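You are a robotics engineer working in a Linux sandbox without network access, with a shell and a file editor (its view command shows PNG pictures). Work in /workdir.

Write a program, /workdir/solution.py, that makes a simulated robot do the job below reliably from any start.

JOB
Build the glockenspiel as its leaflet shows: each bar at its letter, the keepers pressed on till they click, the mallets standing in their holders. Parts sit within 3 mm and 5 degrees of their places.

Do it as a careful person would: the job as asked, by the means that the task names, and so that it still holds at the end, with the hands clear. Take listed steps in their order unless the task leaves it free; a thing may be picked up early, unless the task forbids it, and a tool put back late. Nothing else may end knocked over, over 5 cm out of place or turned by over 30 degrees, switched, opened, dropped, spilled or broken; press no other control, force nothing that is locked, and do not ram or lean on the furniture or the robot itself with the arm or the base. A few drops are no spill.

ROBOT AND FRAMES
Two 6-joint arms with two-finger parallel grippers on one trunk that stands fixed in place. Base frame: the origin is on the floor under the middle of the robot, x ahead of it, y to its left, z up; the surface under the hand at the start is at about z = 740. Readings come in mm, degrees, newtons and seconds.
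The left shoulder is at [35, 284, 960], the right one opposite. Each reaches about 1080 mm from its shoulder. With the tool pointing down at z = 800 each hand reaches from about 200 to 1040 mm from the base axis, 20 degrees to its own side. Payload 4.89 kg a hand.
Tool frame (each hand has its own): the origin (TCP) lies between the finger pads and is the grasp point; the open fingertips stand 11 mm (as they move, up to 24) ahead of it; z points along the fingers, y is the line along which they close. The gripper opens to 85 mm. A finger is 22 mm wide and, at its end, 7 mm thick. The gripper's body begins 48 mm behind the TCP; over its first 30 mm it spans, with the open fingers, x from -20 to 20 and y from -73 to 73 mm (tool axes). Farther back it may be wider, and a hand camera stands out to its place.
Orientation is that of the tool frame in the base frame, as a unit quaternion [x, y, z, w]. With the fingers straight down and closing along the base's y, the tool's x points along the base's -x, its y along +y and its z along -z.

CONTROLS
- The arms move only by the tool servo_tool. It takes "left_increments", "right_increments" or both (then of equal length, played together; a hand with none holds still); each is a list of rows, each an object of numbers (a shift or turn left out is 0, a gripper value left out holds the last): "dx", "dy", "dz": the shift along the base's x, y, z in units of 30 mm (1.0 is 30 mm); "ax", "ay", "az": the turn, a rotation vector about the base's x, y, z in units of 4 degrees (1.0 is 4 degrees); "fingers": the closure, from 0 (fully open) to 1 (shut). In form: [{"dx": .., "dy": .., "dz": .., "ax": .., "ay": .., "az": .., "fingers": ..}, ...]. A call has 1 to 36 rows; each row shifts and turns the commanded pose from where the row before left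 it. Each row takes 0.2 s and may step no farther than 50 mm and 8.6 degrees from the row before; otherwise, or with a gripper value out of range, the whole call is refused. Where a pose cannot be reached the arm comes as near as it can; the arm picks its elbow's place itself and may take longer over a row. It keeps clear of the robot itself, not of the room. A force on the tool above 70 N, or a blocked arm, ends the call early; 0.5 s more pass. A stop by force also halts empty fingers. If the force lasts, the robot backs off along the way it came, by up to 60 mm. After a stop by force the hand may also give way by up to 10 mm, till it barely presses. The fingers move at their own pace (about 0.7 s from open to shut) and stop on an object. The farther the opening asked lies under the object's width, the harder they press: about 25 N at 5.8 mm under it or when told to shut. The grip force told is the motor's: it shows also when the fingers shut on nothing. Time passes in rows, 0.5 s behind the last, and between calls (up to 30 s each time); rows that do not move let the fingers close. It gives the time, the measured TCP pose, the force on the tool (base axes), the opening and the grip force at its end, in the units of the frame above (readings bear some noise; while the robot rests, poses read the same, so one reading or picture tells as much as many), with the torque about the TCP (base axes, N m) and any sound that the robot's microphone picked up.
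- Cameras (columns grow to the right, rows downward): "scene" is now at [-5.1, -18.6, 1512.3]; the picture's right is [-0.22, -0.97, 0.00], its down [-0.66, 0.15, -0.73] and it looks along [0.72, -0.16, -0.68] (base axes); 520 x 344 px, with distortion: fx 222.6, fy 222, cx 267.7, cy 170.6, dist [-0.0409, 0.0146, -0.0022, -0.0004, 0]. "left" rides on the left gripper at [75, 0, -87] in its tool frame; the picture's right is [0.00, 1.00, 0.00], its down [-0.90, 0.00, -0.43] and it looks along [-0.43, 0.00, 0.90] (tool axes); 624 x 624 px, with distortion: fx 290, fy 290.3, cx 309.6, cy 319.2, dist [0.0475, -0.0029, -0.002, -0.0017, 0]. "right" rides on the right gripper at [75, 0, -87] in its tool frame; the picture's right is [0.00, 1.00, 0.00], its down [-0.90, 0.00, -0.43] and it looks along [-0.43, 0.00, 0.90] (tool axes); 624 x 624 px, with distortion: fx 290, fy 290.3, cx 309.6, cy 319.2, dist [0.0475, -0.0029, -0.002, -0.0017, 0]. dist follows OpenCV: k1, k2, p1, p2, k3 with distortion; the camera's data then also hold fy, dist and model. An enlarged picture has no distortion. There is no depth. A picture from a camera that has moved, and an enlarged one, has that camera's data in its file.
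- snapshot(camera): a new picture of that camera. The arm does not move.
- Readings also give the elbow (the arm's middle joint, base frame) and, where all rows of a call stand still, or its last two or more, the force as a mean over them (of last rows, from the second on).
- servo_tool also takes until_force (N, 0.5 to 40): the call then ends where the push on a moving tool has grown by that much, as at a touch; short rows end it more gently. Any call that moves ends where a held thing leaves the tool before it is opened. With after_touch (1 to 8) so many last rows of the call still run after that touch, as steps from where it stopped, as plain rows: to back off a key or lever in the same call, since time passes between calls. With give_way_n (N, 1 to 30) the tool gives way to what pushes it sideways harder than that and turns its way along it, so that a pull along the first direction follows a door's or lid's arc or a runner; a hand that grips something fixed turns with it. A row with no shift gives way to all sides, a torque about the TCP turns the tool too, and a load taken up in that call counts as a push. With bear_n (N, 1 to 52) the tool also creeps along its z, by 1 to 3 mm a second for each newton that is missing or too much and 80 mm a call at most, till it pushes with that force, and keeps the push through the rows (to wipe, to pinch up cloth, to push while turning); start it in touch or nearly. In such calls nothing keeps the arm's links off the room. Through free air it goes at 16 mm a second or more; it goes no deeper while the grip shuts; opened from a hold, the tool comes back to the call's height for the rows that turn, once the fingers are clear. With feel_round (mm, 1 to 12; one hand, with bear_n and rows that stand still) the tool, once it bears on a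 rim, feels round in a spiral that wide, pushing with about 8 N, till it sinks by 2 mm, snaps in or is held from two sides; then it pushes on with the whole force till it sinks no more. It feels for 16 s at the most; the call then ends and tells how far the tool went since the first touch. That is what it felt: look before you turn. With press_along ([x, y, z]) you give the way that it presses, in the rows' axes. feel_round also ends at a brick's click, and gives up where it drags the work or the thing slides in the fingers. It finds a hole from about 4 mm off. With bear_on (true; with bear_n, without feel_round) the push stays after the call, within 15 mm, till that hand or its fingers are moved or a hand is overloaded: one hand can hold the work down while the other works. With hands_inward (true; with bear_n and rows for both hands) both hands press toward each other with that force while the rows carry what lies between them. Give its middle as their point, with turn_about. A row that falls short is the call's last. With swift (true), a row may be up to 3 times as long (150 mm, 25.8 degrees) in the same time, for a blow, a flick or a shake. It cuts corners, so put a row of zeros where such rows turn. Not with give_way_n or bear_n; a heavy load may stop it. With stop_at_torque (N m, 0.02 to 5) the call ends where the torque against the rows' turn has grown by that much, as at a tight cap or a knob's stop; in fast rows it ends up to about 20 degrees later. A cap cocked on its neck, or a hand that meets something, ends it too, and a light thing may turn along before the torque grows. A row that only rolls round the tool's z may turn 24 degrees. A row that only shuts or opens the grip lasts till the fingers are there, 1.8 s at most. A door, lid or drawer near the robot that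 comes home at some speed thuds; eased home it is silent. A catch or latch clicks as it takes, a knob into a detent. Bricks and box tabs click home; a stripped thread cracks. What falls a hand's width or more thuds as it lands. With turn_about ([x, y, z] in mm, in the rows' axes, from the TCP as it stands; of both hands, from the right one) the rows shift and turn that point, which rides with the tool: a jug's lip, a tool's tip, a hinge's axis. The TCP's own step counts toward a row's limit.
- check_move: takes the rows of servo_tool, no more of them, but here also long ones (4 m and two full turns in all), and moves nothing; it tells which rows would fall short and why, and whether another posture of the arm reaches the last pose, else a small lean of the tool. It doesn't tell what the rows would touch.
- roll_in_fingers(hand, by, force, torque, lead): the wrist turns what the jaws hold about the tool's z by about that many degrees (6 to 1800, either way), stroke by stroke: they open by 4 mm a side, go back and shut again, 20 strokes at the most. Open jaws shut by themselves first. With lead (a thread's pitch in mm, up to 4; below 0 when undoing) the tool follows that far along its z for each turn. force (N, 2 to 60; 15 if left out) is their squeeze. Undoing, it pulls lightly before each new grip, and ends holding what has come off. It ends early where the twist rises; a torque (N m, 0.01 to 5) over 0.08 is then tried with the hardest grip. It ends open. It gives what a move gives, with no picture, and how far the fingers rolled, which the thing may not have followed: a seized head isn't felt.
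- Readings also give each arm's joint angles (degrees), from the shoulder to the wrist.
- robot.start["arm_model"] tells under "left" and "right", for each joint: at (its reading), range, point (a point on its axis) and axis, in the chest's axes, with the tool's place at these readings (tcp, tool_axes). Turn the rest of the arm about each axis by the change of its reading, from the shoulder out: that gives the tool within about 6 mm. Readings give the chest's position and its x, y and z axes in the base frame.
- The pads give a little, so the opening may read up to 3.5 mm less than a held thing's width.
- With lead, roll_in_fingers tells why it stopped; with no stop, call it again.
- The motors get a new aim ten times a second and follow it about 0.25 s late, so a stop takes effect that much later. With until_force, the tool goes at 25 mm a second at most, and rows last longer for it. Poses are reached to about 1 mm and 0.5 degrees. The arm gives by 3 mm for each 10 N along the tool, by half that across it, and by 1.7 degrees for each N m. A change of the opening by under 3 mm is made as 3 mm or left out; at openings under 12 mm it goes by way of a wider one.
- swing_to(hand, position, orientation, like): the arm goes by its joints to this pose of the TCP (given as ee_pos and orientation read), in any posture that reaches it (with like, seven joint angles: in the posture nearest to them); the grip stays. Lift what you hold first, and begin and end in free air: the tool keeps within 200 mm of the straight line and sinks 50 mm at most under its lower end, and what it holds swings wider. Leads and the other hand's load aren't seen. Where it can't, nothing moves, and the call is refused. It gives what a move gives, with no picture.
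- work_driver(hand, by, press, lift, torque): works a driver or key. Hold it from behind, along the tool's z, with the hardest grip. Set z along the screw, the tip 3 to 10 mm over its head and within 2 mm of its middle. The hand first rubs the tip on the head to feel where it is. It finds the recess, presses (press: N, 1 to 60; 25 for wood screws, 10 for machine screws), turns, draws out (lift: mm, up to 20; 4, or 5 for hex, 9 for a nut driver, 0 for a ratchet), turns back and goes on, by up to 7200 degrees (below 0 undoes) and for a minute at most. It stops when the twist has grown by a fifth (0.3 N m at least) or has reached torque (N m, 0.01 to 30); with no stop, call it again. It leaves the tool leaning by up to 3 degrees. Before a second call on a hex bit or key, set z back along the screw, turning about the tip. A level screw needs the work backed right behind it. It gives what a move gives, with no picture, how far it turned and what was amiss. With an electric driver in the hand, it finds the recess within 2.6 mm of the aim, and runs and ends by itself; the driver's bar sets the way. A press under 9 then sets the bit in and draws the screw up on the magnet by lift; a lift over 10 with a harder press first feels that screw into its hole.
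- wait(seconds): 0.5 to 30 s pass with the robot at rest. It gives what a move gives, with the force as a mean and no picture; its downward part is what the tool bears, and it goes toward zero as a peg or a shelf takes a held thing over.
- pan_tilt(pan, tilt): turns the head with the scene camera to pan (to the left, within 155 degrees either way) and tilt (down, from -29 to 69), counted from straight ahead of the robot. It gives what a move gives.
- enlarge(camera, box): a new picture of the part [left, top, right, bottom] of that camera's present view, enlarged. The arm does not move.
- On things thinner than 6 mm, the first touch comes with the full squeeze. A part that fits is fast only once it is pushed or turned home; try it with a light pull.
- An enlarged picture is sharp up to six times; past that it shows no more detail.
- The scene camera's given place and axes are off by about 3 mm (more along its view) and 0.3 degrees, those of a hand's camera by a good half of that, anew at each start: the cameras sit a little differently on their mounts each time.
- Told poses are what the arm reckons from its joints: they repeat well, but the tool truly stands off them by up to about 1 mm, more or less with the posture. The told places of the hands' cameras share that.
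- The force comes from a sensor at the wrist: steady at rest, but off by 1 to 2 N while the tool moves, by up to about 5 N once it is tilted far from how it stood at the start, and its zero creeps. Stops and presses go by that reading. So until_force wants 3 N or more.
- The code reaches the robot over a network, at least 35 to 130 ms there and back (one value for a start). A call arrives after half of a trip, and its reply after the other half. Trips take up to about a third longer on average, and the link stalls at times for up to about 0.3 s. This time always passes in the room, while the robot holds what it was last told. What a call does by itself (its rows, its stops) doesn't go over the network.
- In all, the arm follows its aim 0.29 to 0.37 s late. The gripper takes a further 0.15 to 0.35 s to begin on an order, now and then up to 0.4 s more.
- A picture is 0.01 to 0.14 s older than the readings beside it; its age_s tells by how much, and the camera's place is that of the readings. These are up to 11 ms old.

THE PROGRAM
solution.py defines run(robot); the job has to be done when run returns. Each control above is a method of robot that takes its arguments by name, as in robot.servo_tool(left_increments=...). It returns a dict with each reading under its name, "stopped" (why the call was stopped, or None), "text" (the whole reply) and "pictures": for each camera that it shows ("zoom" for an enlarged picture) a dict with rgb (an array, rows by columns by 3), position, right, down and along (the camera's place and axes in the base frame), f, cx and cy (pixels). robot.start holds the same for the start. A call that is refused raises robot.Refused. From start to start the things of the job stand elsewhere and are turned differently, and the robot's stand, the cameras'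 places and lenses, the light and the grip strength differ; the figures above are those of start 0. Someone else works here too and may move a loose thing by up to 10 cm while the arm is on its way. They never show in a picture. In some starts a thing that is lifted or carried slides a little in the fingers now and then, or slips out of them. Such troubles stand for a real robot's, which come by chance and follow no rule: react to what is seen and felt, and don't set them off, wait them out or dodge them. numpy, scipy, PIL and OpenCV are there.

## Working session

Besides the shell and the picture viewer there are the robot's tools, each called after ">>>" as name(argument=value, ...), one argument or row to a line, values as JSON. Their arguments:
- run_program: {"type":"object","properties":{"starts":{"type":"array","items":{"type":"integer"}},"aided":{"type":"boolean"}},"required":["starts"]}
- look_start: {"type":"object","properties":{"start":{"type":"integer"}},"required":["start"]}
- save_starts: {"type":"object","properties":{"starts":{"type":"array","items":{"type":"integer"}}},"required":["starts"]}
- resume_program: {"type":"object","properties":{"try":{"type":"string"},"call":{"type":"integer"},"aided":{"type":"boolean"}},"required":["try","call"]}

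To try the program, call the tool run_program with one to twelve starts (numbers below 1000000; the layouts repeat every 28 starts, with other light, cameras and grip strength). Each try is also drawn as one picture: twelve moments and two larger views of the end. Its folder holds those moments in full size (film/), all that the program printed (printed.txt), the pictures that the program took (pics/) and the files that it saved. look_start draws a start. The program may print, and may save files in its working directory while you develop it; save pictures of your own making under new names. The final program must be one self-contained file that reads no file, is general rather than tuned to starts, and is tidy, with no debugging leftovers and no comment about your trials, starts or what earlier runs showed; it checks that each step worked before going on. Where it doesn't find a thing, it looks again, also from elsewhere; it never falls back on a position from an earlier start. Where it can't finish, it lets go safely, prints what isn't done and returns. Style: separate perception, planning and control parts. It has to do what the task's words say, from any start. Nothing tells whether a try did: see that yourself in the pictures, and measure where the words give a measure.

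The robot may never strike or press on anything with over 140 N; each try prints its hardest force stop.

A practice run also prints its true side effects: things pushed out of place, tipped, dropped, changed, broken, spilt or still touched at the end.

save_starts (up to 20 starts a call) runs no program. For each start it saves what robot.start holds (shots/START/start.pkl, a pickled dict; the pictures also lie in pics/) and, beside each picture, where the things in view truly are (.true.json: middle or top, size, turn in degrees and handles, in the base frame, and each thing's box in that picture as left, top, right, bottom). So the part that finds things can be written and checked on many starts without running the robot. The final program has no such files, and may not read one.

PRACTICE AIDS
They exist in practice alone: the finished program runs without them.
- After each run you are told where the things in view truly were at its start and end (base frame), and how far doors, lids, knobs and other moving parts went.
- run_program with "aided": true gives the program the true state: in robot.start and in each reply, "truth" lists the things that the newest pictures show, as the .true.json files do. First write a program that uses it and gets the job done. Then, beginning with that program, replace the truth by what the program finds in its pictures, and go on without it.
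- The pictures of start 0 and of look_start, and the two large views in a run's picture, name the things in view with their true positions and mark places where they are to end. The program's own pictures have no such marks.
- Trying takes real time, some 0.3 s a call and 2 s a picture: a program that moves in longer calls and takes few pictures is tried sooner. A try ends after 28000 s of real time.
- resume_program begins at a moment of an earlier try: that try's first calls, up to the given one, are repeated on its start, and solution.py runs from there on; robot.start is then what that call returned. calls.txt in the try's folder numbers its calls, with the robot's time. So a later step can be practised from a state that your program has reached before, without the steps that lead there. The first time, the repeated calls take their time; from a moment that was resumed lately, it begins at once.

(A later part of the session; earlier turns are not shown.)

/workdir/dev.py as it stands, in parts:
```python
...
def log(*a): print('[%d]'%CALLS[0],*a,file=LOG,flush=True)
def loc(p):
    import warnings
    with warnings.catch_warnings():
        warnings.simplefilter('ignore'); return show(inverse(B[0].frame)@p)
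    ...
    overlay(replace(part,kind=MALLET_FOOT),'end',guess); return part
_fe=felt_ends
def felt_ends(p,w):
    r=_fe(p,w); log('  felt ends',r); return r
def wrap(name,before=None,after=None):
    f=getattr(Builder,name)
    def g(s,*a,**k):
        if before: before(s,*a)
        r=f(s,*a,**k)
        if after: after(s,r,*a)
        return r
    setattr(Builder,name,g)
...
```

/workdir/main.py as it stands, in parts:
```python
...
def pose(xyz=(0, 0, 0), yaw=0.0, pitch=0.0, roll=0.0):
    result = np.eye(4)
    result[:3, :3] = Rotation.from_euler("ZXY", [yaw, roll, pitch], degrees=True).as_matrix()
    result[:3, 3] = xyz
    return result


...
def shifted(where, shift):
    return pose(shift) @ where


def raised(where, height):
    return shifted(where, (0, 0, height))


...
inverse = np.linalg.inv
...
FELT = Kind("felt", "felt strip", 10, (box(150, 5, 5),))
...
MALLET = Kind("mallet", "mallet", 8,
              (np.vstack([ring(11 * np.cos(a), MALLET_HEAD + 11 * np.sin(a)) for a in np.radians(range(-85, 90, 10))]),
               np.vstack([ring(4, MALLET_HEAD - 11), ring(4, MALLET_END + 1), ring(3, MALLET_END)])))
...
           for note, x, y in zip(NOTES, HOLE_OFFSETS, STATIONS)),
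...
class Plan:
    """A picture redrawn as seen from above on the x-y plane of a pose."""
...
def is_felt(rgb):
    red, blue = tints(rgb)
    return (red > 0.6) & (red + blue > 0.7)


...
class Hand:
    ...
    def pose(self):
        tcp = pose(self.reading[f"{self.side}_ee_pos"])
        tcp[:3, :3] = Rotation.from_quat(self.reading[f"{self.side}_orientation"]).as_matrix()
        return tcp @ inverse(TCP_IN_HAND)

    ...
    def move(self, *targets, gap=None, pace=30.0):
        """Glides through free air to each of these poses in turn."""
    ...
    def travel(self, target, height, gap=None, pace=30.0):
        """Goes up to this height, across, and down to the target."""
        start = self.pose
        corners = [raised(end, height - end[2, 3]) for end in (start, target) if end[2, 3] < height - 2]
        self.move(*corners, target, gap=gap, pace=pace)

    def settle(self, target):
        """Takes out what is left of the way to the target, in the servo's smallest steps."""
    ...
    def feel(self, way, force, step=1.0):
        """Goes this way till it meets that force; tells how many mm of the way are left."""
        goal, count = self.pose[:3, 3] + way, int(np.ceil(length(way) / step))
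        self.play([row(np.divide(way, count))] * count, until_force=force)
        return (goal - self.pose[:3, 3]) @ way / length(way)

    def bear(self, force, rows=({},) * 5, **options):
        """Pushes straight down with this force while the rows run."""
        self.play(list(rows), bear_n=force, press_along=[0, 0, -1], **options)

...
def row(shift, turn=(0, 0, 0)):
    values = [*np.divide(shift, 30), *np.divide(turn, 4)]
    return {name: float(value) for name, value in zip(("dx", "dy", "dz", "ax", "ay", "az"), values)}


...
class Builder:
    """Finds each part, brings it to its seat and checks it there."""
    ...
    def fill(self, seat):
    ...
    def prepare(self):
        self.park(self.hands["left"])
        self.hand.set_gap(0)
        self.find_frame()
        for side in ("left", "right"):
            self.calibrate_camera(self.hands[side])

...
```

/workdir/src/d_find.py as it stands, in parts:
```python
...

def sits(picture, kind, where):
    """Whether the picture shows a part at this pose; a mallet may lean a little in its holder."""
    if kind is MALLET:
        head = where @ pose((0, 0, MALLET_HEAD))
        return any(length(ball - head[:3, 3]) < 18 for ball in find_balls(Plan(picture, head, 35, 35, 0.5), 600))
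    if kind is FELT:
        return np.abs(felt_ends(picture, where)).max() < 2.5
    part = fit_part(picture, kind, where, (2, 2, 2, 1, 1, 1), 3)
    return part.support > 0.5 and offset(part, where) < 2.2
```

View /workdir/v/a.png

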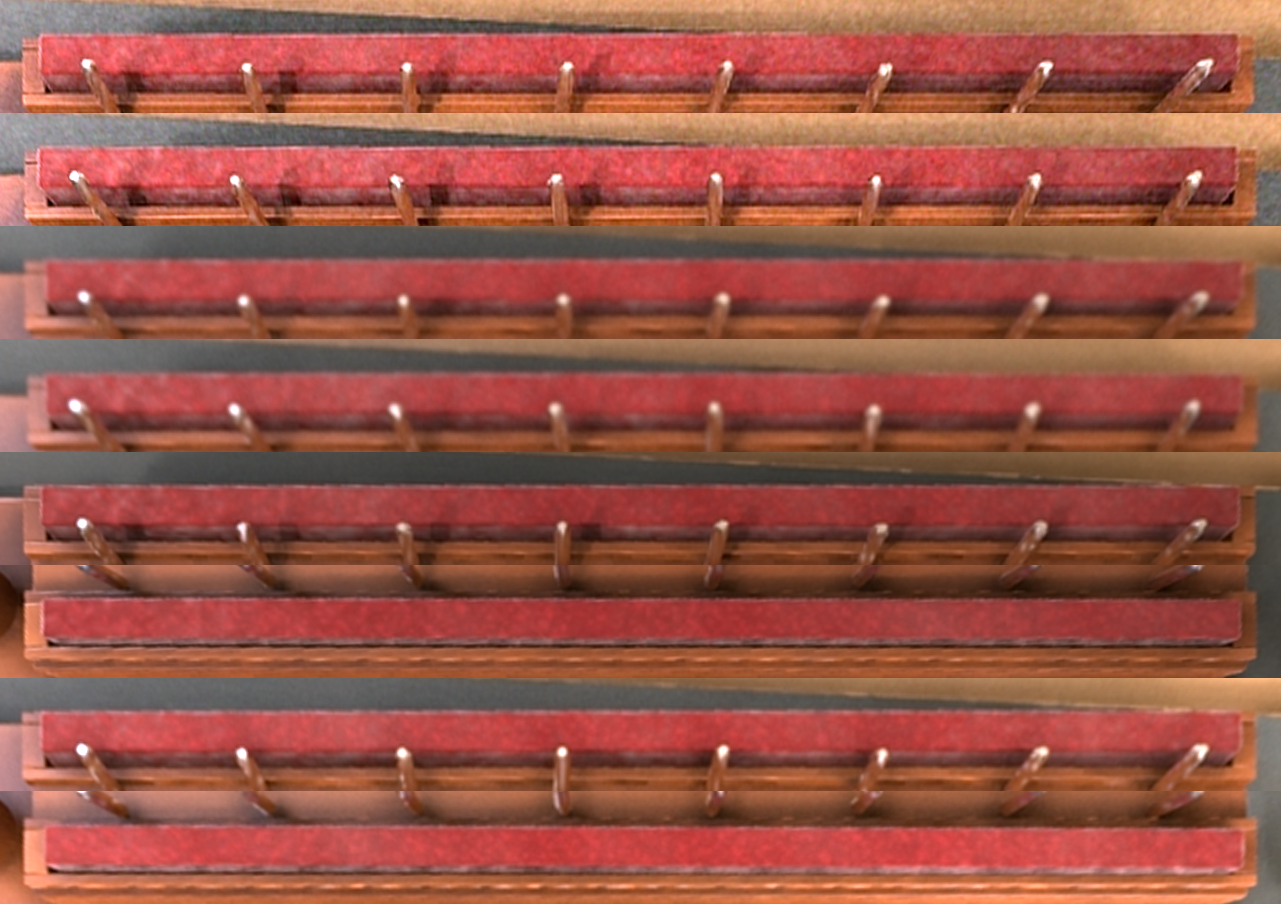

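```bash
cd /workdir && python3 - <<'EOF'
def sub(f,a,b):
    s=open(f).read(); assert s.count(a)>=1,(f,a); open(f,'w').write(s.replace(a,b))
f='src/d_find.py'
s=open(f).read(); a=s.index('def felt_ends'); b=s.index('def sits'); s=s[:a]+s[b:]; open(f,'w').write(s)
sub(f,'''np.abs(felt_ends(picture, where)).max() < 2.5''','''is_felt(cv2.blur(Plan(picture, where @ pose((0, 0, 5)), 146, 2, 0.5).rgb, (3, 3))).mean() > 0.7''')
s=open('dev.py').read(); a=s.index('_fe=felt_ends'); b=s.index('def wrap(name'); open('dev.py','w').write(s[:a]+s[b:])
EOF
cat > e1.py <<'EOF'
_lower=Builder.lower
def lower(s,seat,home):
    hand=s.hand; above=raised(home,seat.depth+3)
    if seat.kind is FELT: offs=[(0,0,0),(0,0,.4),(0,0,-.4),(1,0,0),(-1,0,0),(0,2,0),(0,-2,0),(0,0,0),(0,0,0)]
    elif seat.kind is MALLET: offs=[(0,0,0),(2,0,0),(-2,0,0),(0,2,0),(0,-2,0),(3.5,0,0),(0,3.5,0),(-3,-3,0),(0,0,0)]
    else: return _lower(s,seat,home)
    for dx,dy,dyaw in offs:
        tgt=shifted(above,(dx,dy,0)); tgt=pose(tgt[:3,3],dyaw)@pose(-tgt[:3,3])@tgt
        hand.travel(tgt,hand.pose[2,3]-1); hand.settle(tgt)
        e=loc(hand.pose)-loc(home)
        hand.feel((0,0,-seat.depth-6),4 if seat.kind is MALLET else 7); z1=hand.pose[2,3]-home[2,3]
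        hand.bear(6); z2=hand.pose[2,3]-home[2,3]; T=hand.torque; t0=hand.reading['t']
        if seat.kind is FELT:
            W=[(1,0,0),(0,0,0),(-1,0,0),(-1,0,0),(0,0,0),(1,0,0),(0,2,0),(0,0,0),(0,-2,0),(0,-2,0),(0,0,0),(0,2,0),(0,0,0),(0,0,0)]
            hand.bear(7,[row(w) for w in W])
        elif z2>8: hand.bear(10,feel_round=4)
        z3=hand.pose[2,3]-home[2,3]
        log('EXP',(dx,dy,dyaw),e[[0,1,3]],'z %.1f %.1f %.1f'%(z1,z2,z3),'T',T,hand.torque,'end',(loc(hand.pose)-loc(home))[[0,1,3]],'dt %.1f'%(hand.reading['t']-t0),hand.reading['stopped'])
        hand.move(raised(hand.pose,above[2,3]+3-hand.pose[2,3]))
    (s.sight_mallet if seat.kind is MALLET else s.sight)(s.held,s.END); home=s.frame@s.END@s.held.hold
    return _lower(s,seat,home)
Builder.lower=lower
wrap('insert',lambda s,m,seat: setattr(s,'END',inverse(s.frame)@m.end))
def build(s):
    s.prepare()
    for seat in (SEATS[0],SEATS[1],SEATS[-2]): s.fill(seat)
Builder.build=build
EOF
python3 mk.py e1.py && python3 -c "import main"
```

```text
(no output)
```

>>> run_program(
  starts=[5,2],
  aided=true,
)

```text
start 5: the program ran to its end; ended at 573 s after 260 calls; force stops 0; side effects: none; picture: runs/022_start5/film.png
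truly, at the start (base frame, mm): felt strip middle [813.0, -164.0, 753.0], turned -90.0 degrees; mallet middle [702.0, -143.0, 761.0], turned 0.0 degrees; felt strip middle [776.0, -164.0, 753.0], turned -90.0 degrees; mallet middle [737.0, -175.0, 761.0], turned 180.0 degrees; low c note bar middle [879.0, 123.0, 758.0], turned 0.0 degrees; d note bar middle [936.0, -451.0, 758.0], turned 0.0 degrees; e note bar middle [993.0, 123.0, 758.0], turned 0.0 degrees; f note bar middle [822.0, -451.0, 758.0], turned 0.0 degrees; g note bar middle [822.0, 123.0, 758.0], turned 0.0 degrees; a note bar middle [993.0, -451.0, 758.0], turned 0.0 degrees; b note bar middle [936.0, 123.0, 758.0], turned 0.0 degrees; high c note bar middle [879.0, -451.0, 758.0], turned 0.0 degrees; rubber keeper middle [752.0, 72.0, 755.0], turned 129.0 degrees; rubber keeper middle [769.0, -404.0, 755.0], turned 175.0 degrees; rubber keeper middle [709.0, 120.0, 755.0], turned -98.0 degrees; rubber keeper middle [718.0, -422.0, 755.0], turned -90.0 degrees
truly, at the end (base frame, mm): felt strip middle [892.0, -146.0, 787.0], turned -87.0 degrees; mallet middle [963.0, -327.0, 869.0], turned 18.0 degrees; felt strip middle [991.0, -145.0, 785.0], turned -93.0 degrees; mallet middle [737.0, -175.0, 761.0], turned 180.0 degrees; low c note bar middle [879.0, 123.0, 758.0], turned 0.0 degrees; d note bar middle [936.0, -451.0, 758.0], turned 0.0 degrees; e note bar middle [993.0, 123.0, 758.0], turned 0.0 degrees; f note bar middle [822.0, -451.0, 758.0], turned 0.0 degrees; g note bar middle [822.0, 123.0, 758.0], turned 0.0 degrees; a note bar middle [993.0, -451.0, 758.0], turned 0.0 degrees; b note bar middle [936.0, 123.0, 758.0], turned 0.0 degrees; high c note bar middle [879.0, -451.0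, 758.0], turned 0.0 degrees; rubber keeper middle [752.0, 72.0, 755.0], turned 129.0 degrees; rubber keeper middle [769.0, -404.0, 755.0], turned 175.0 degrees; rubber keeper middle [709.0, 120.0, 755.0], turned -98.0 degrees; rubber keeper middle [718.0, -422.0, 755.0], turned -90.0 degrees
Not done: low C bar, D bar, E bar, F bar, G bar, A bar, B bar, high C bar, keeper of low C, keeper of D, keeper of E, keeper of F, keeper of G, keeper of A, keeper of B, keeper of high C, near mallet

start 2: the program ran to its end; ended at 594 s after 284 calls; force stops 0; side effects: none; picture: runs/022_start2/film.png
truly, at the start (base frame, mm): felt strip middle [763.0, -114.0, 753.0], turned -90.0 degrees; mallet middle [652.0, -93.0, 761.0], turned 0.0 degrees; felt strip middle [726.0, -114.0, 753.0], turned -90.0 degrees; mallet middle [687.0, -125.0, 761.0], turned 180.0 degrees; low c note bar middle [829.0, 173.0, 758.0], turned 0.0 degrees; d note bar middle [886.0, -401.0, 758.0], turned 0.0 degrees; e note bar middle [943.0, 173.0, 758.0], turned 0.0 degrees; f note bar middle [772.0, -401.0, 758.0], turned 0.0 degrees; g note bar middle [772.0, 173.0, 758.0], turned 0.0 degrees; a note bar middle [943.0, -401.0, 758.0], turned 0.0 degrees; b note bar middle [886.0, 173.0, 758.0], turned 0.0 degrees; high c note bar middle [829.0, -401.0, 758.0], turned 0.0 degrees; rubber keeper middle [691.0, 24.0, 755.0], turned -157.0 degrees; rubber keeper middle [708.0, -329.0, 755.0], turned -90.0 degrees; rubber keeper middle [668.0, 144.0, 755.0], turned -90.0 degrees; rubber keeper middle [668.0, -372.0, 755.0], turned -90.0 degrees
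truly, at the end (base frame, mm): felt strip middle [841.0, -96.0, 785.0], turned -87.0 degrees; mallet middle [915.0, -275.0, 869.0], turned 18.0 degrees; felt strip middle [940.0, -95.0, 785.0], turned -93.0 degrees; mallet middle [687.0, -125.0, 761.0], turned 180.0 degrees; low c note bar middle [829.0, 173.0, 758.0], turned 0.0 degrees; d note bar middle [886.0, -401.0, 758.0], turned 0.0 degrees; e note bar middle [943.0, 173.0, 758.0], turned 0.0 degrees; f note bar middle [772.0, -401.0, 758.0], turned 0.0 degrees; g note bar middle [772.0, 173.0, 758.0], turned 0.0 degrees; a note bar middle [943.0, -401.0, 758.0], turned 0.0 degrees; b note bar middle [886.0, 173.0, 758.0], turned 0.0 degrees; high c note bar middle [829.0, -401.0, 758.0], turned 0.0 degrees; rubber keeper middle [691.0, 24.0, 755.0], turned -157.0 degrees; rubber keeper middle [708.0, -329.0, 755.0], turned -90.0 degrees; rubber keeper middle [668.0, 144.0, 755.0], turned -90.0 degrees; rubber keeper middle [668.0, -372.0, 755.0], turned -90.0 degrees
Not done: low C bar, D bar, E bar, F bar, G bar, A bar, B bar, high C bar, keeper of low C, keeper of D, keeper of E, keeper of F, keeper of G, keeper of A, keeper of B, keeper of high C, near mallet
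```

```bash
cd /workdir; for r in 022_start5 022_start2; do grep "EXP\|track\|PRINT\|fit_held\|end s" runs/$r/log.txt | sed -E "s/ +/ /g; s/stopped in row [0-9]+ \([a-z ]+\)//" | cut -c1-190; done
```

```text
[40] track True [ 941.12 -144.89 760.29 -0.1 ]
[41] fit fit_held felt strip s0.29 [-77.75 0.1 68. 86.83 -0.43 -14.99] d [-0. -1.48 -0.02 0.03 -0.04 -0.1 ] off 1.8
[46] EXP (0, 0, 0) [0.31 0.19 0.13] z -0.1 -0.1 -0.1 T [-0.07 -0.08 0.01] [-0.08 -0.07 -0.04] end [0.81 0.45 0.05] dt 3.5 None
[51] EXP (0, 0, 0.4) [-0.29 0.39 0.13] z 0.1 -0.0 0.1 T [-0.12 -0.05 -0.01] [ 0.01 -0.04 0. ] end [0.44 0.62 0.15] dt 3.5 None
[58] EXP (0, 0, -0.4) [-0.06 -0.4 -0.35] z 2.1 2.1 1.7 T [-0.3 -0.03 0. ] [-0.23 0.02 0.02] end [ 0.04 -0.53 -0.14] dt 3.5 None
[65] EXP (1, 0, 0) [ 1.34 -0.02 -0.14] z 2.4 1.9 1.9 T [ 0.18 -0.07 0.06] [-0.05 -0.04 0. ] end [ 1.7 0.75 -0.03] dt 3.5 None
[70] EXP (-1, 0, 0) [-1.49 -0.15 -0.02] z -0.0 -0.1 -0.1 T [-0.01 -0.03 0. ] [-0.01 -0.03 0. ] end [-0.52 0.65 -0.03] dt 3.5 None
[75] EXP (0, 2, 0) [-0.32 1.61 -0.01] z -0.0 -0.1 0.0 T [-0.11 -0.03 -0.06] [-0.01 -0.1 0.01] end [0.84 1.85 0.06] dt 3.5 None
[80] EXP (0, -2, 0) [-0.35 -2.05 0.06] z 1.6 1.6 2.1 T [-0.33 -0.05 0.03] [-0.2 -0.09 0.06] end [ 0.31 -2.14 0.21] dt 3.6 None
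[86] EXP (0, 0, 0) [ 0.01 -0.05 -0.02] z -0.0 -0.0 -0.0 T [ 0.17 -0.05 -0.01] [ 0.11 -0.01 0.01] end [ 0.48 0.41 -0.05] dt 3.5 None
[92] EXP (0, 0, 0) [0.08 0.62 0.07] z -0.1 -0.1 -0.2 T [ 0.24 -0.04 0.02] [-0.15 0.02 -0.05] end [ 1.08 1.11 -0.05] dt 3.5 None
[95] track True [ 941.01 -144.61 760.3 -0.11]
[96] fit fit_held felt strip s0.31 [-77.99 -0.87 68.38 87.18 0.28 -14.85] d [-0. 0.51 -0.07 -0.02 0.35 -0.12] off 1.0
[102] track True [ 940.9 -144.58 760.51 -0.2 ]
[115] track True [ 941.14 -144.82 760.18 -0.19]
[116] fit fit_held felt strip s0.23 [-114.5 -0.15 67.39 92.25 -0.65 -0.15] d [-0. -0.62 -0.42 0.02 -0.62 -0.2 ] off 1.6
[122] EXP (0, 0, 0) [ 0.51 -0.22 0.04] z 0.1 0.1 -0.0 T [0.4 0.02 0.01] [0.12 0.06 0.02] end [ 0.64 -0.22 0.12] dt 3.5 None
[130] EXP (0, 0, 0.4) [ 0.31 -0.29 0.69] z 1.9 1.8 1.8 T [-0.06 0.1 0. ] [-0.04 0.08 -0.05] end [ 0.55 -0.58 0.6 ] dt 3.5 None
[135] EXP (0, 0, -0.4) [-0.36 -0.32 -0.37] z 2.1 2.0 -0.2 T [-0.04 0.12 0.04] [-0.03 0.1 -0.04] end [-0.36 -0.16 -0.37] dt 3.5 None
[142] EXP (1, 0, 0) [ 0.71 -0.09 0.12] z -0.2 -0.2 -0.2 T [-0.06 0.1 -0.09] [0.09 0.12 0.05] end [1.34 0.12 0.12] dt 3.6 None
[147] EXP (-1, 0, 0) [-0.79 -0.03 0.12] z -0.0 -0.0 -0.0 T [ 0.36 0.07 -0.03] [-0.2 -0.01 0.12] end [-0.46 -0.09 0.12] dt 3.5 None
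[152] EXP (0, 2, 0) [-0.3 1.98 0.12] z 1.9 1.9 1.9 T [-0.02 -0.03 0.02] [0.32 0.12 0.07] end [0.23 2.54 0.28] dt 3.5 None
[157] EXP (0, -2, 0) [-0.22 -2.02 -0.21] z 2.1 1.9 1.9 T [-0.2 0.02 0.03] [-0.16 0.03 0. ] end [ 0.39 -2.25 -0.12] dt 3.5 None
[163] EXP (0, 0, 0) [-0.09 -0.62 -0.05] z 1.9 1.8 1.7 T [-0.24 0.03 0.01] [-0.21 0.07 0.05] end [-0.19 -0.76 -0.04] dt 3.5 None
[168] EXP (0, 0, 0) [-0.53 0.28 -0.04] z -0.2 -0.2 -0.4 T [0.3 0.16 0.03] [0.38 0.12 0. ] end [ 0.63 0.78 -0.04] dt 3.5 None
[171] track True [ 941.38 -144.66 760.49 -0.22]
[172] fit fit_held felt strip s0.25 [-113.8 -0.74 66.29 92.75 -0.09 -0.2 ] d [-0. -0.2 -0.4 0.01 -0.18 -0.01] off 0.5
[179] track True [ 941. -144.64 760.59 -0.21]
[195] track True [ 941.7 -144.7 760.47 -0.28]
[196] fit end s0.69 [ -60.16 -179.6 132. 0.05 -0.42 0.3 ] d [ 0.02 0.62 0. 0.3 -0.37 0. ] tip [ -59.19 -178.91 0.01]
[200] EXP (0, 0, 0) [ 0.48 -0.36 0.12] z -0.2 -0.2 -0.2 T [ 0.15 -0.19 0.15] [ 0.15 -0.19 0.15] end [0.12 0.03 0.12] dt 0.0 None
[205] EXP (2, 0, 0) [2.28 0.04 0.12] z -0.2 -0.3 -0.3 T [ 0.16 -0.26 0.15] [ 0.16 -0.26 0.15] end [2.38 1.05 0.12] dt 0.0 None
[211] EXP (-2, 0, 0) [-2.02 -0.2 0.17] z 31.6 31.6 30.7 T [ 0.08 -0.25 0.07] [ 0.1 -0.34 0.12] end [-2.23 0.89 -0.23] dt 16.9 None
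[216] EXP (0, 2, 0) [-0.06 1.93 -0.24] z 31.0 31.0 29.6 T [ 0.11 -0.39 0.1 ] [ 0.13 -0.32 0.12] end [-1.14 2.52 -0.44] dt 16.9 None
[221] EXP (0, -2, 0) [-0.54 -1.46 0.16] z 29.7 29.6 28.5 T [ 0.1 -0.36 0.12] [ 0.12 -0.34 0.11] end [ 0.36 -1.27 -0.6 ] dt 16.9 None
[227] EXP (3.5, 0, 0) [ 3.48 0.21 -0.09] z -3.1 -3.3 -3.3 T [ 0.13 -0.3 0.12] [ 0.13 -0.3 0.12] end [ 3.72 0.51 -0.09] dt 0.0 None
[234] EXP (0, 3.5, 0) [-0.43 3.31 0.01] z 28.6 28.5 27.5 T [ 0.14 -0.33 0.12] [ 0.14 -0.34 0.1 ] end [-0.3 4.05 -0.3 ] dt 16.9 None
[239] EXP (-3, -3, 0) [-3.1 -2.94 -0.2 ] z 27.5 27.4 26.5 T [ 0.14 -0.33 0.16] [ 0.02 -0.51 0.08] end [-3.37 -2.17 -0.66] dt 17.1 None
[244] EXP (0, 0, 0) [ 0.54 -0.18 -0.15] z 26.5 26.3 25.1 T [ 0.12 -0.34 0.12] [ 0.12 -0.38 0.08] end [ 0.24 0.31 -0.55] dt 16.9 None
[249] track True [ 941.82 -144.75 760.48 -0.29]
[250] fit end s0.65 [ -59.98 -181.18 132.01 0.13 2.5 -0.28] d [-0.01 0.04 0. -0.18 2.71 -0. ] tip [ -65.74 -181.85 0.14]
[258] track True [ 941.26 -144.31 760.62 -0.2 ]
[260] PRINT Not done: low C bar, D bar, E bar, F bar, G bar, A bar, B bar, high C bar, keeper of low C, keeper of D, keeper of E, keeper of F, keeper of G, keeper of A, keeper of B, keeper o
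[39] track False [889.48 -95.35 761.01 -0.12]
[41] track True [889.49 -95.45 760.93 -0.12]
[42] fit fit_held felt strip s0.34 [-109.06 -0.18 67.75 86.93 0.51 -9.86] d [-0. 0.89 0.08 -0.03 0.4 -0.12] off 1.4
[47] EXP (0, 0, 0) [-0.06 -0.18 0.16] z 1.9 1.9 1.9 T [-0.44 0.01 0.02] [-0.42 0.04 0.04] end [-0.07 -0.68 0.39] dt 3.5 None
[53] EXP (0, 0, 0.4) [-0.26 0.35 0.24] z 0.1 0.1 -0.0 T [ 0.01 -0.03 0.02] [0. 0.03 0.01] end [0.84 0.32 0.16] dt 3.5 None
[58] EXP (0, 0, -0.4) [-0.56 -0.56 -0.25] z 2.2 1.8 1.8 T [-0.49 0.03 0.03] [-0.48 0. 0.02] end [-0.07 -0.84 -0.44] dt 3.5 None
[66] EXP (1, 0, 0) [ 1.07 -0.49 -0.08] z 2.2 2.0 2.0 T [-0.26 -0.01 0.02] [-0.21 -0.01 0.02] end [ 0.2 -1.05 0.12] dt 3.6 None
[72] EXP (-1, 0, 0) [-1.36 0.08 0.15] z 0.1 0.1 -0.0 T [ 0.29 0.01 -0.06] [-0.28 0.04 0. ] end [-0.83 0.51 -0.02] dt 3.5 None
[77] EXP (0, 2, 0) [-0.3 1.95 0.16] z 2.4 1.9 1.9 T [0.45 0.03 0.06] [0.05 0.01 0.08] end [ 0.64 2.17 -0.25] dt 3.5 None
[83] EXP (0, -2, 0) [ 0.01 -1.98 0.25] z 2.0 1.9 1.8 T [ 0.16 -0.04 -0.04] [-0.17 -0.02 0.01] end [ 0.04 -2.18 0.37] dt 3.5 None
[89] EXP (0, 0, 0) [-0.26 -0.2 -0.16] z 2.5 2.2 -0.1 T [-0.21 -0.04 0.09] [0.14 0.02 0.01] end [-0.39 0.07 -0.2 ] dt 3.5 None
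[94] EXP (0, 0, 0) [ 0.4 -0.01 0.26] z -0.0 -0.0 -0.0 T [0.49 0. 0.02] [ 0.11 -0.05 0.01] end [1.01 0.45 0.13] dt 3.5 None
[97] track False [889.49 -95.45 760.93 -0.12]
[99] track True [889.63 -95.42 761.11 -0.13]
[100] fit fit_held felt strip s0.29 [-110.24 0.07 67.79 86.88 -0.17 -10.25] d [-0. 0.18 0.13 -0.01 0.07 0. ] off 0.3
[113] track True [889.66 -95.49 761.07 -0.13]
[126] track True [889.53 -95.48 760.94 -0.12]
[127] fit fit_held felt strip s0.46 [-116.18 -0.18 67.7 92.45 0.75 -0.03] d [-0. 1.1 0.12 -0.03 0.42 -0.08] off 1.5
[132] EXP (0, 0, 0) [-0.43 0. 0.24] z 0.2 0.2 0.2 T [-0.44 -0.04 -0.05] [-0.13 -0.05 0.01] end [-0.02 -0.33 0.24] dt 3.5 None
[137] EXP (0, 0, 0.4) [-0.42 -0.14 0.24] z 0.2 0.2 0.1 T [-0.26 -0.03 -0.09] [ 0.09 -0.05 0.02] end [ 0.41 -0.3 0.24] dt 3.5 None
[142] EXP (0, 0, -0.4) [ 0.2 0. -0.25] z 0.2 0.2 0.1 T [ 0.02 -0.01 0.03] [-0.19 0. 0.05] end [ 0.01 -0.16 -0.25] dt 3.5 None
[149] EXP (1, 0, 0) [ 0.87 -0.1 0.24] z 0.3 0.2 0.2 T [-0.29 -0.02 0.02] [ 0.01 -0.01 -0.06] end [1.21 0.14 0.24] dt 3.5 None
[155] EXP (-1, 0, 0) [-0.63 0.3 0.24] z 0.2 0.1 0.3 T [-0.08 0. -0.14] [ 0.23 -0.07 0.13] end [-0.23 -0.36 0.24] dt 3.6 None
[160] EXP (0, 2, 0) [-0.23 1.8 0.24] z 2.4 2.3 2.0 T [ 0.43 0.05 -0.09] [0.65 0.07 0.04] end [0.46 2.37 0.16] dt 3.5 None
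[168] EXP (0, -2, 0) [-0.32 -1.6 -0.25] z 2.7 2.4 2.3 T [-0.3 -0.01 0. ] [-0.29 -0.04 0.01] end [-0.11 -2.8 -0.25] dt 3.5 None
[175] EXP (0, 0, 0) [0.47 0.3 0.16] z 0.3 0.0 0.0 T [ 0.2 -0.04 0.02] [0.03 0. 0.14] end [0.67 0.07 0.16] dt 3.6 None
[180] EXP (0, 0, 0) [-0.53 0.03 0.16] z 0.2 0.1 0.2 T [-0.08 -0.05 0.13] [ 0.1 -0.09 0.16] end [ 0.14 -0.23 0.16] dt 3.5 None
[183] track True [889.81 -95.28 760.91 -0.1 ]
[184] fit fit_held felt strip s0.44 [-117.14 0.71 67.07 92.48 0.29 0.13] d [ 0. -0.1 0.13 0.01 0.35 0.05] off 0.7
[203] track True [889.48 -96.04 761.13 -0.07]
[221] track True [890.24 -96.53 760.84 -0.1 ]
[222] fit end s0.75 [ -60.48 -180.58 132.01 -0.01 0.2 0.1 ] d [ 0.02 -0.15 -0. 0. 0.36 -0. ] tip [ -60.94 -180.35 0.01]
[226] EXP (0, 0, 0) [-0.42 0.06 -0.01] z 0.2 0.1 0.1 T [-0.03 0.23 -0.03] [-0.03 0.23 -0.03] end [-0.12 -0.06 0.05] dt 0.0 None
[231] EXP (2, 0, 0) [ 1.57 0.56 -0.01] z 0.1 -0.0 -0.0 T [-0.05 0.17 -0.06] [-0.05 0.17 -0.06] end [0.77 0.24 0.05] dt 0.0 None
[235] EXP (-2, 0, 0) [-1.73 0.26 -0.01] z 0.2 0.2 0.2 T [-0.06 0.1 -0.08] [-0.06 0.1 -0.08] end [-1.23 0.24 0.05] dt 0.0 None
[240] EXP (0, 2, 0) [-0.4 2.24 0.05] z 32.0 31.9 -0.6 T [-0.06 0.13 -0.04] [-0.31 0.05 -0.11] end [-0.62 2.05 -1.07] dt 19.5 None
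[246] EXP (0, -2, 0) [-0.12 -2.48 0.1 ] z 31.4 31.4 -0.8 T [-0.08 0.14 -0.09] [-0.05 0.12 -0.04] end [-0.23 2.42 -0.23] dt 14.6 : it sank and bears again, or is held from two sides; the comm
[251] EXP (3.5, 0, 0) [ 3.57 0.22 -0.26] z 31.1 31.0 30.6 T [-0.06 0.26 -0.06] [-0.17 0.13 -0.08] end [ 3.74 0.83 -1.07] dt 16.9 None
[256] EXP (0, 3.5, 0) [ 0.53 3.36 -0.21] z 30.6 30.6 -1.7 T [-0.07 0.08 -0.06] [-0.06 0.15 -0.09] end [-0.06 -0.85 -0.07] dt 12.6 : it sank and bears again, or is held from two sides; the co
[263] EXP (-3, -3, 0) [-3.02 -3.01 -0.16] z 30.4 30.4 29.7 T [-0.05 0.12 -0.1 ] [-0.2 0.15 -0.07] end [-3.05 -1.67 0.37] dt 17.1 None
[267] EXP (0, 0, 0) [ 0.27 0.12 -0.05] z -2.4 -2.4 -2.4 T [-0.08 0.08 -0.1 ] [-0.08 0.08 -0.1 ] end [ 0.6 0.38 -0.1 ] dt 0.0 None
[272] track True [889.85 -96.1 760.91 -0.09]
[273] fit end s0.73 [ -59.97 -181.09 132.01 -0.12 0.64 -0.03] d [ 0.01 0.08 -0. 0.08 0.7 -0. ] tip [ -61.45 -181.14 0.01]
[282] track True [889.88 -96.05 760.99 -0.08]
[284] PRINT Not done: low C bar, D bar, E bar, F bar, G bar, A bar, B bar, high C bar, keeper of low C, keeper of D, keeper of E, keeper of F, keeper of G, keeper of A, keeper of B, keeper o
```

```bash
cd /workdir && ls && wc -l src/*.py && cat mk.py && cat src/a_base.py src/b_kit.py
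```

```text
ba1.py
cols.py
dev.py
e0.py
e1.py
e2.py
e3.py
e4.py
lg.sh
lib0.py
lib1.py
m2.py
m3.py
m4.py
m5.py
main.py
mk.py
mo.py
pics
reach.py
runs
sets.pkl
shots
solution.py
src
start0
t1.py
t10.py
t2.py
t3.py
t4.py
t5.py
t6.py
t7.py
t8.py
t9.py
tools.py
v
   68 src/a_base.py
  123 src/b_kit.py
  184 src/c_see.py
  225 src/d_find.py
  194 src/e_plan.py
  129 src/f_move.py
  348 src/g_job.py
 1271 total
import sys,glob,base64
parts=[open(f).read() for f in sorted(glob.glob('/workdir/src/[a-z]_*.py'))]
open('/workdir/main.py','w').write(''.join(parts))
if len(sys.argv)>1: parts.append('\n\n'+open('/workdir/dev.py').read())
if len(sys.argv)>2:
    b=base64.b64encode(open(f'/workdir/runs/{sys.argv[2]}/state_{sys.argv[3]}.pkl','rb').read())
    parts.append(f'''
import base64
STATE=pickle.loads(base64.b64decode({b!r})); CALLS[0]={sys.argv[3]}
START=pickle.loads(base64.b64decode({base64.b64encode(open(f'/workdir/runs/{sys.argv[2]}/start.pkl','rb').read())!r}))
for v in START['pictures'].values(): v['rgb']=np.zeros((*v['rgb'].shape[:2],3),np.uint8)
_Hinit=Hand.__init__
def hinit(s,robot,side):
    now=robot.start; robot.start=START; _Hinit(s,robot,side); robot.start=now
    s.reading=robot.r.wait(seconds=0.5); CALLS[0]+=1
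Hand.__init__=hinit
def prep(s):
    s.frame=STATE['frame']; s.loose=[Part(KINDS[k],p,q) for k,p,q in STATE['loose']]; s.rack_slots=STATE['slots']; s.filled=list(SEATS[:STATE['filled']]); s.hand=s.hands[STATE['hand']]; s.planner.balls=[place(q.pose,(0,0,75)) for q in s.filled if q.kind is MALLET]
    for k,h in s.hands.items(): h.mount,h.gains=STATE['cal'][k]
Builder.prepare=prep
_fill=Builder.fill
Builder.fill=lambda s,seat: None if seat in s.filled else _fill(s,seat)
''')
if len(sys.argv)>1: parts.append(open(sys.argv[1]).read())
open('/workdir/solution.py','w').write(''.join(parts))
"""Builds the glockenspiel of the leaflet: felts, bars, keepers, mallets.

Units are mm, degrees and newtons. A pose is a 4 x 4 matrix in the base frame.
A hand's pose is that of its shut fingertips; unturned, the fingers point down
and close along y, and the camera rides on the -x side.
"""
import itertools
from dataclasses import dataclass, replace

import cv2
import numpy as np
from scipy import ndimage
from scipy.optimize import least_squares
from scipy.spatial.transform import Rotation


class Trouble(Exception):
    """A step did not go as planned."""


# =============================================================================
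# Geometry
# =============================================================================
def pose(xyz=(0, 0, 0), yaw=0.0, pitch=0.0, roll=0.0):
    result = np.eye(4)
    result[:3, :3] = Rotation.from_euler("ZXY", [yaw, roll, pitch], degrees=True).as_matrix()
    result[:3, 3] = xyz
    return result


def angles(where):
    """Yaw, pitch and roll of a pose."""
    yaw, roll, pitch = Rotation.from_matrix(where[:3, :3]).as_euler("ZXY", degrees=True)
    return np.array([yaw, pitch, roll])


def nudged(where, change):
    """The pose after a shift along and a turn about its own axes."""
    step = np.eye(4)
    step[:3, :3] = Rotation.from_rotvec(change[3:], degrees=True).as_matrix()
    step[:3, 3] = change[:3]
    return where @ step


def shifted(where, shift):
    return pose(shift) @ where


def raised(where, height):
    return shifted(where, (0, 0, height))


def place(where, points):
    return np.asarray(points, float) @ where[:3, :3].T + where[:3, 3]


def difference(start, end):
    """Shift and rotation vector, in base axes, from one pose to another."""
    turn = Rotation.from_matrix(end[:3, :3] @ start[:3, :3].T).as_rotvec(degrees=True)
    return end[:3, 3] - start[:3, 3], turn


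def lattice(xs, ys, zs=(0.0,)):
    return np.stack(np.meshgrid(xs, ys, zs, indexing="ij"), -1).astype(float)


inverse = np.linalg.inv
length = np.linalg.norm


def box(half_x, half_y, half_z):
    return lattice((-half_x, half_x), (-half_y, half_y), (-half_z, half_z)).reshape(-1, 3)


def ring(radius, z, x=0.0):
    turn = np.linspace(0, 2 * np.pi, max(4 * round(1.3 * radius), 12), endpoint=False)
    return np.stack([x + radius * np.cos(turn), radius * np.sin(turn), np.full(len(turn), z)], 1)


# =============================================================================
# The robot's hand
# =============================================================================
FINGERTIP = 23.6
FULL_GAP = 85.0
SERVO_SHIFT, SERVO_TURN = 1.0, 0.5
TCP_IN_HAND = pose((0, 0, FINGERTIP), pitch=180)
HAND_BODY = np.vstack([lattice((-93, -66), (-25, 0, 25), (109,)).reshape(-1, 3),
                       lattice((-20, 20), (-60, 60), (71,)).reshape(-1, 3), [[58, -25, 89], [58, 25, 89]]])
PLAY = 7.0


def finger_points(gap):
    across = gap / 2 + np.array([0, 3.5, 7])
    return lattice(np.linspace(-11, 11, 7), np.r_[-across, across], gap ** 2 / 1000 + np.array([0, 5, 10])).reshape(-1, 3)


# =============================================================================
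# The kit. The frame's origin lies on its plate amid the pins; its x points
# away from the letters and its y towards the low C. Felts and bars lie along
# their own x; keepers and mallets stand along their own z.
# =============================================================================
@dataclass(frozen=True, eq=False)
class Kind:
    """A sort of part: `solids` are convex point sets, `marks` flat figures on it."""
    family: str
    name: str
    width: float
    solids: tuple
    marks: tuple = ()

    @property
    def corners(self):
        return np.vstack(self.solids)

    @property
    def size(self):
        return np.ptp(self.corners, axis=0).max()


NOTES = ("low C", "D", "E", "F", "G", "A", "B", "high C")
DOT_HUES = np.array([2, 24, 48, 105, 175, 228, 295, 342])
BAR_LENGTHS = 160 * 2 ** (-np.array([0, 2, 4, 5, 7, 9, 11, 12]) / 24)
HOLE_OFFSETS = 0.276 * BAR_LENGTHS
STATIONS = 133.0 - 38.0 * np.arange(8)
LETTERS = np.array([[-88.74, 133.78, 0], [-86.60, 95.68, 0], [-84.54, 57.91, 0],
                    [-81.59, 20.08, 0], [-80.55, -18.48, 0], [-78.73, -56.61, 0],
                    [-76.23, -94.31, 0], [-74.15, -132.09, 0]])
ROUGH_PLATE_HEIGHT = 761.0
LEAFLET_X = 170.0
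TABLE_Z, MAT_Z, RACK_Z, CHANNEL_Z, FELT_Z, HOLDER_Z, PIN_Z = -21.0, -13.0, -5.0, 19.0, 29.0, 30.0, 43.0

FELT = Kind("felt", "felt strip", 10, (box(150, 5, 5),))
BARS = tuple(Kind("bar", f"{note} bar", 25, (box(span / 2, 12.5, 2.5),),
                  (ring(8, 2.5), ring(2.5, 2.5, -hole), ring(2.5, 2.5, hole), box(span / 2, 12.5, 0) + [0, 0, 2.5]))
             for note, span, hole in zip(NOTES, BAR_LENGTHS, HOLE_OFFSETS))
KEEPER = Kind("keeper", "keeper", 13, (np.vstack([ring(6.5, -7), ring(6.5, 5), ring(4.2, 7)]),))
MALLET_HEAD, MALLET_END = 75.0, -132.0
MALLET = Kind("mallet", "mallet", 8,
              (np.vstack([ring(11 * np.cos(a), MALLET_HEAD + 11 * np.sin(a)) for a in np.radians(range(-85, 90, 10))]),
               np.vstack([ring(4, MALLET_HEAD - 11), ring(4, MALLET_END + 1), ring(3, MALLET_END)])))
MALLET_FOOT = replace(MALLET, solids=(np.minimum(MALLET.solids[1], (4, 4, MALLET_END + 25)),))


@dataclass(eq=False)
class Part:
    """A part as it was seen; `support` is the share of its outline that the picture bears out."""
    kind: Kind
    pose: np.ndarray
    support: float = 1.0
    picture: object = None

    @property
    def middle(self):
        return self.pose[:3, 3]

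    @property
    def corners(self):
        return place(self.pose, self.kind.corners)

    @property
    def foot(self):
        return self.corners[:, 2].min()

    def surroundings(self, margin):
        """The corners of a level box around the part."""
        low, high = self.corners.min(0), self.corners.max(0)
        return box(*((high - low) / 2 + (margin, margin, 0))) + (low + high) / 2


@dataclass(frozen=True, eq=False)
class Seat:
    """A part's place in the frame. It is guided over the last `depth` mm, and is in once it lacks only `slack`."""
    name: str
    kind: Kind
    pose: np.ndarray
    depth: float
    slack: float


SEATS = (Seat("far felt strip", FELT, pose((49, 0, CHANNEL_Z + 5), 87.22), 4, 1.5),
         Seat("near felt strip", FELT, pose((-49, 0, CHANNEL_Z + 5), 92.78), 4, 1.5),
         *(Seat(bar.name, bar, pose((0, y, FELT_Z + 2.5)), 14, 3.5) for bar, y in zip(BARS, STATIONS)),
         *(Seat(f"keeper of {note}", KEEPER, pose((x, y, FELT_Z + 12.2)), 9, 4)
           for note, x, y in zip(NOTES, HOLE_OFFSETS, STATIONS)),
         Seat("far mallet", MALLET, pose((22, -180.7, -MALLET_END)), 30, 8),
         Seat("near mallet", MALLET, pose((-30, -180.7, -MALLET_END)), 30, 8))


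def over_plate(points, margin=0.0):
    """Whether points, given in the frame's axes, lie over its plate."""
    return (np.abs(points[..., 0]) < 95 + margin) & (np.abs(points[..., 1] + 20) < 180 + margin)
```

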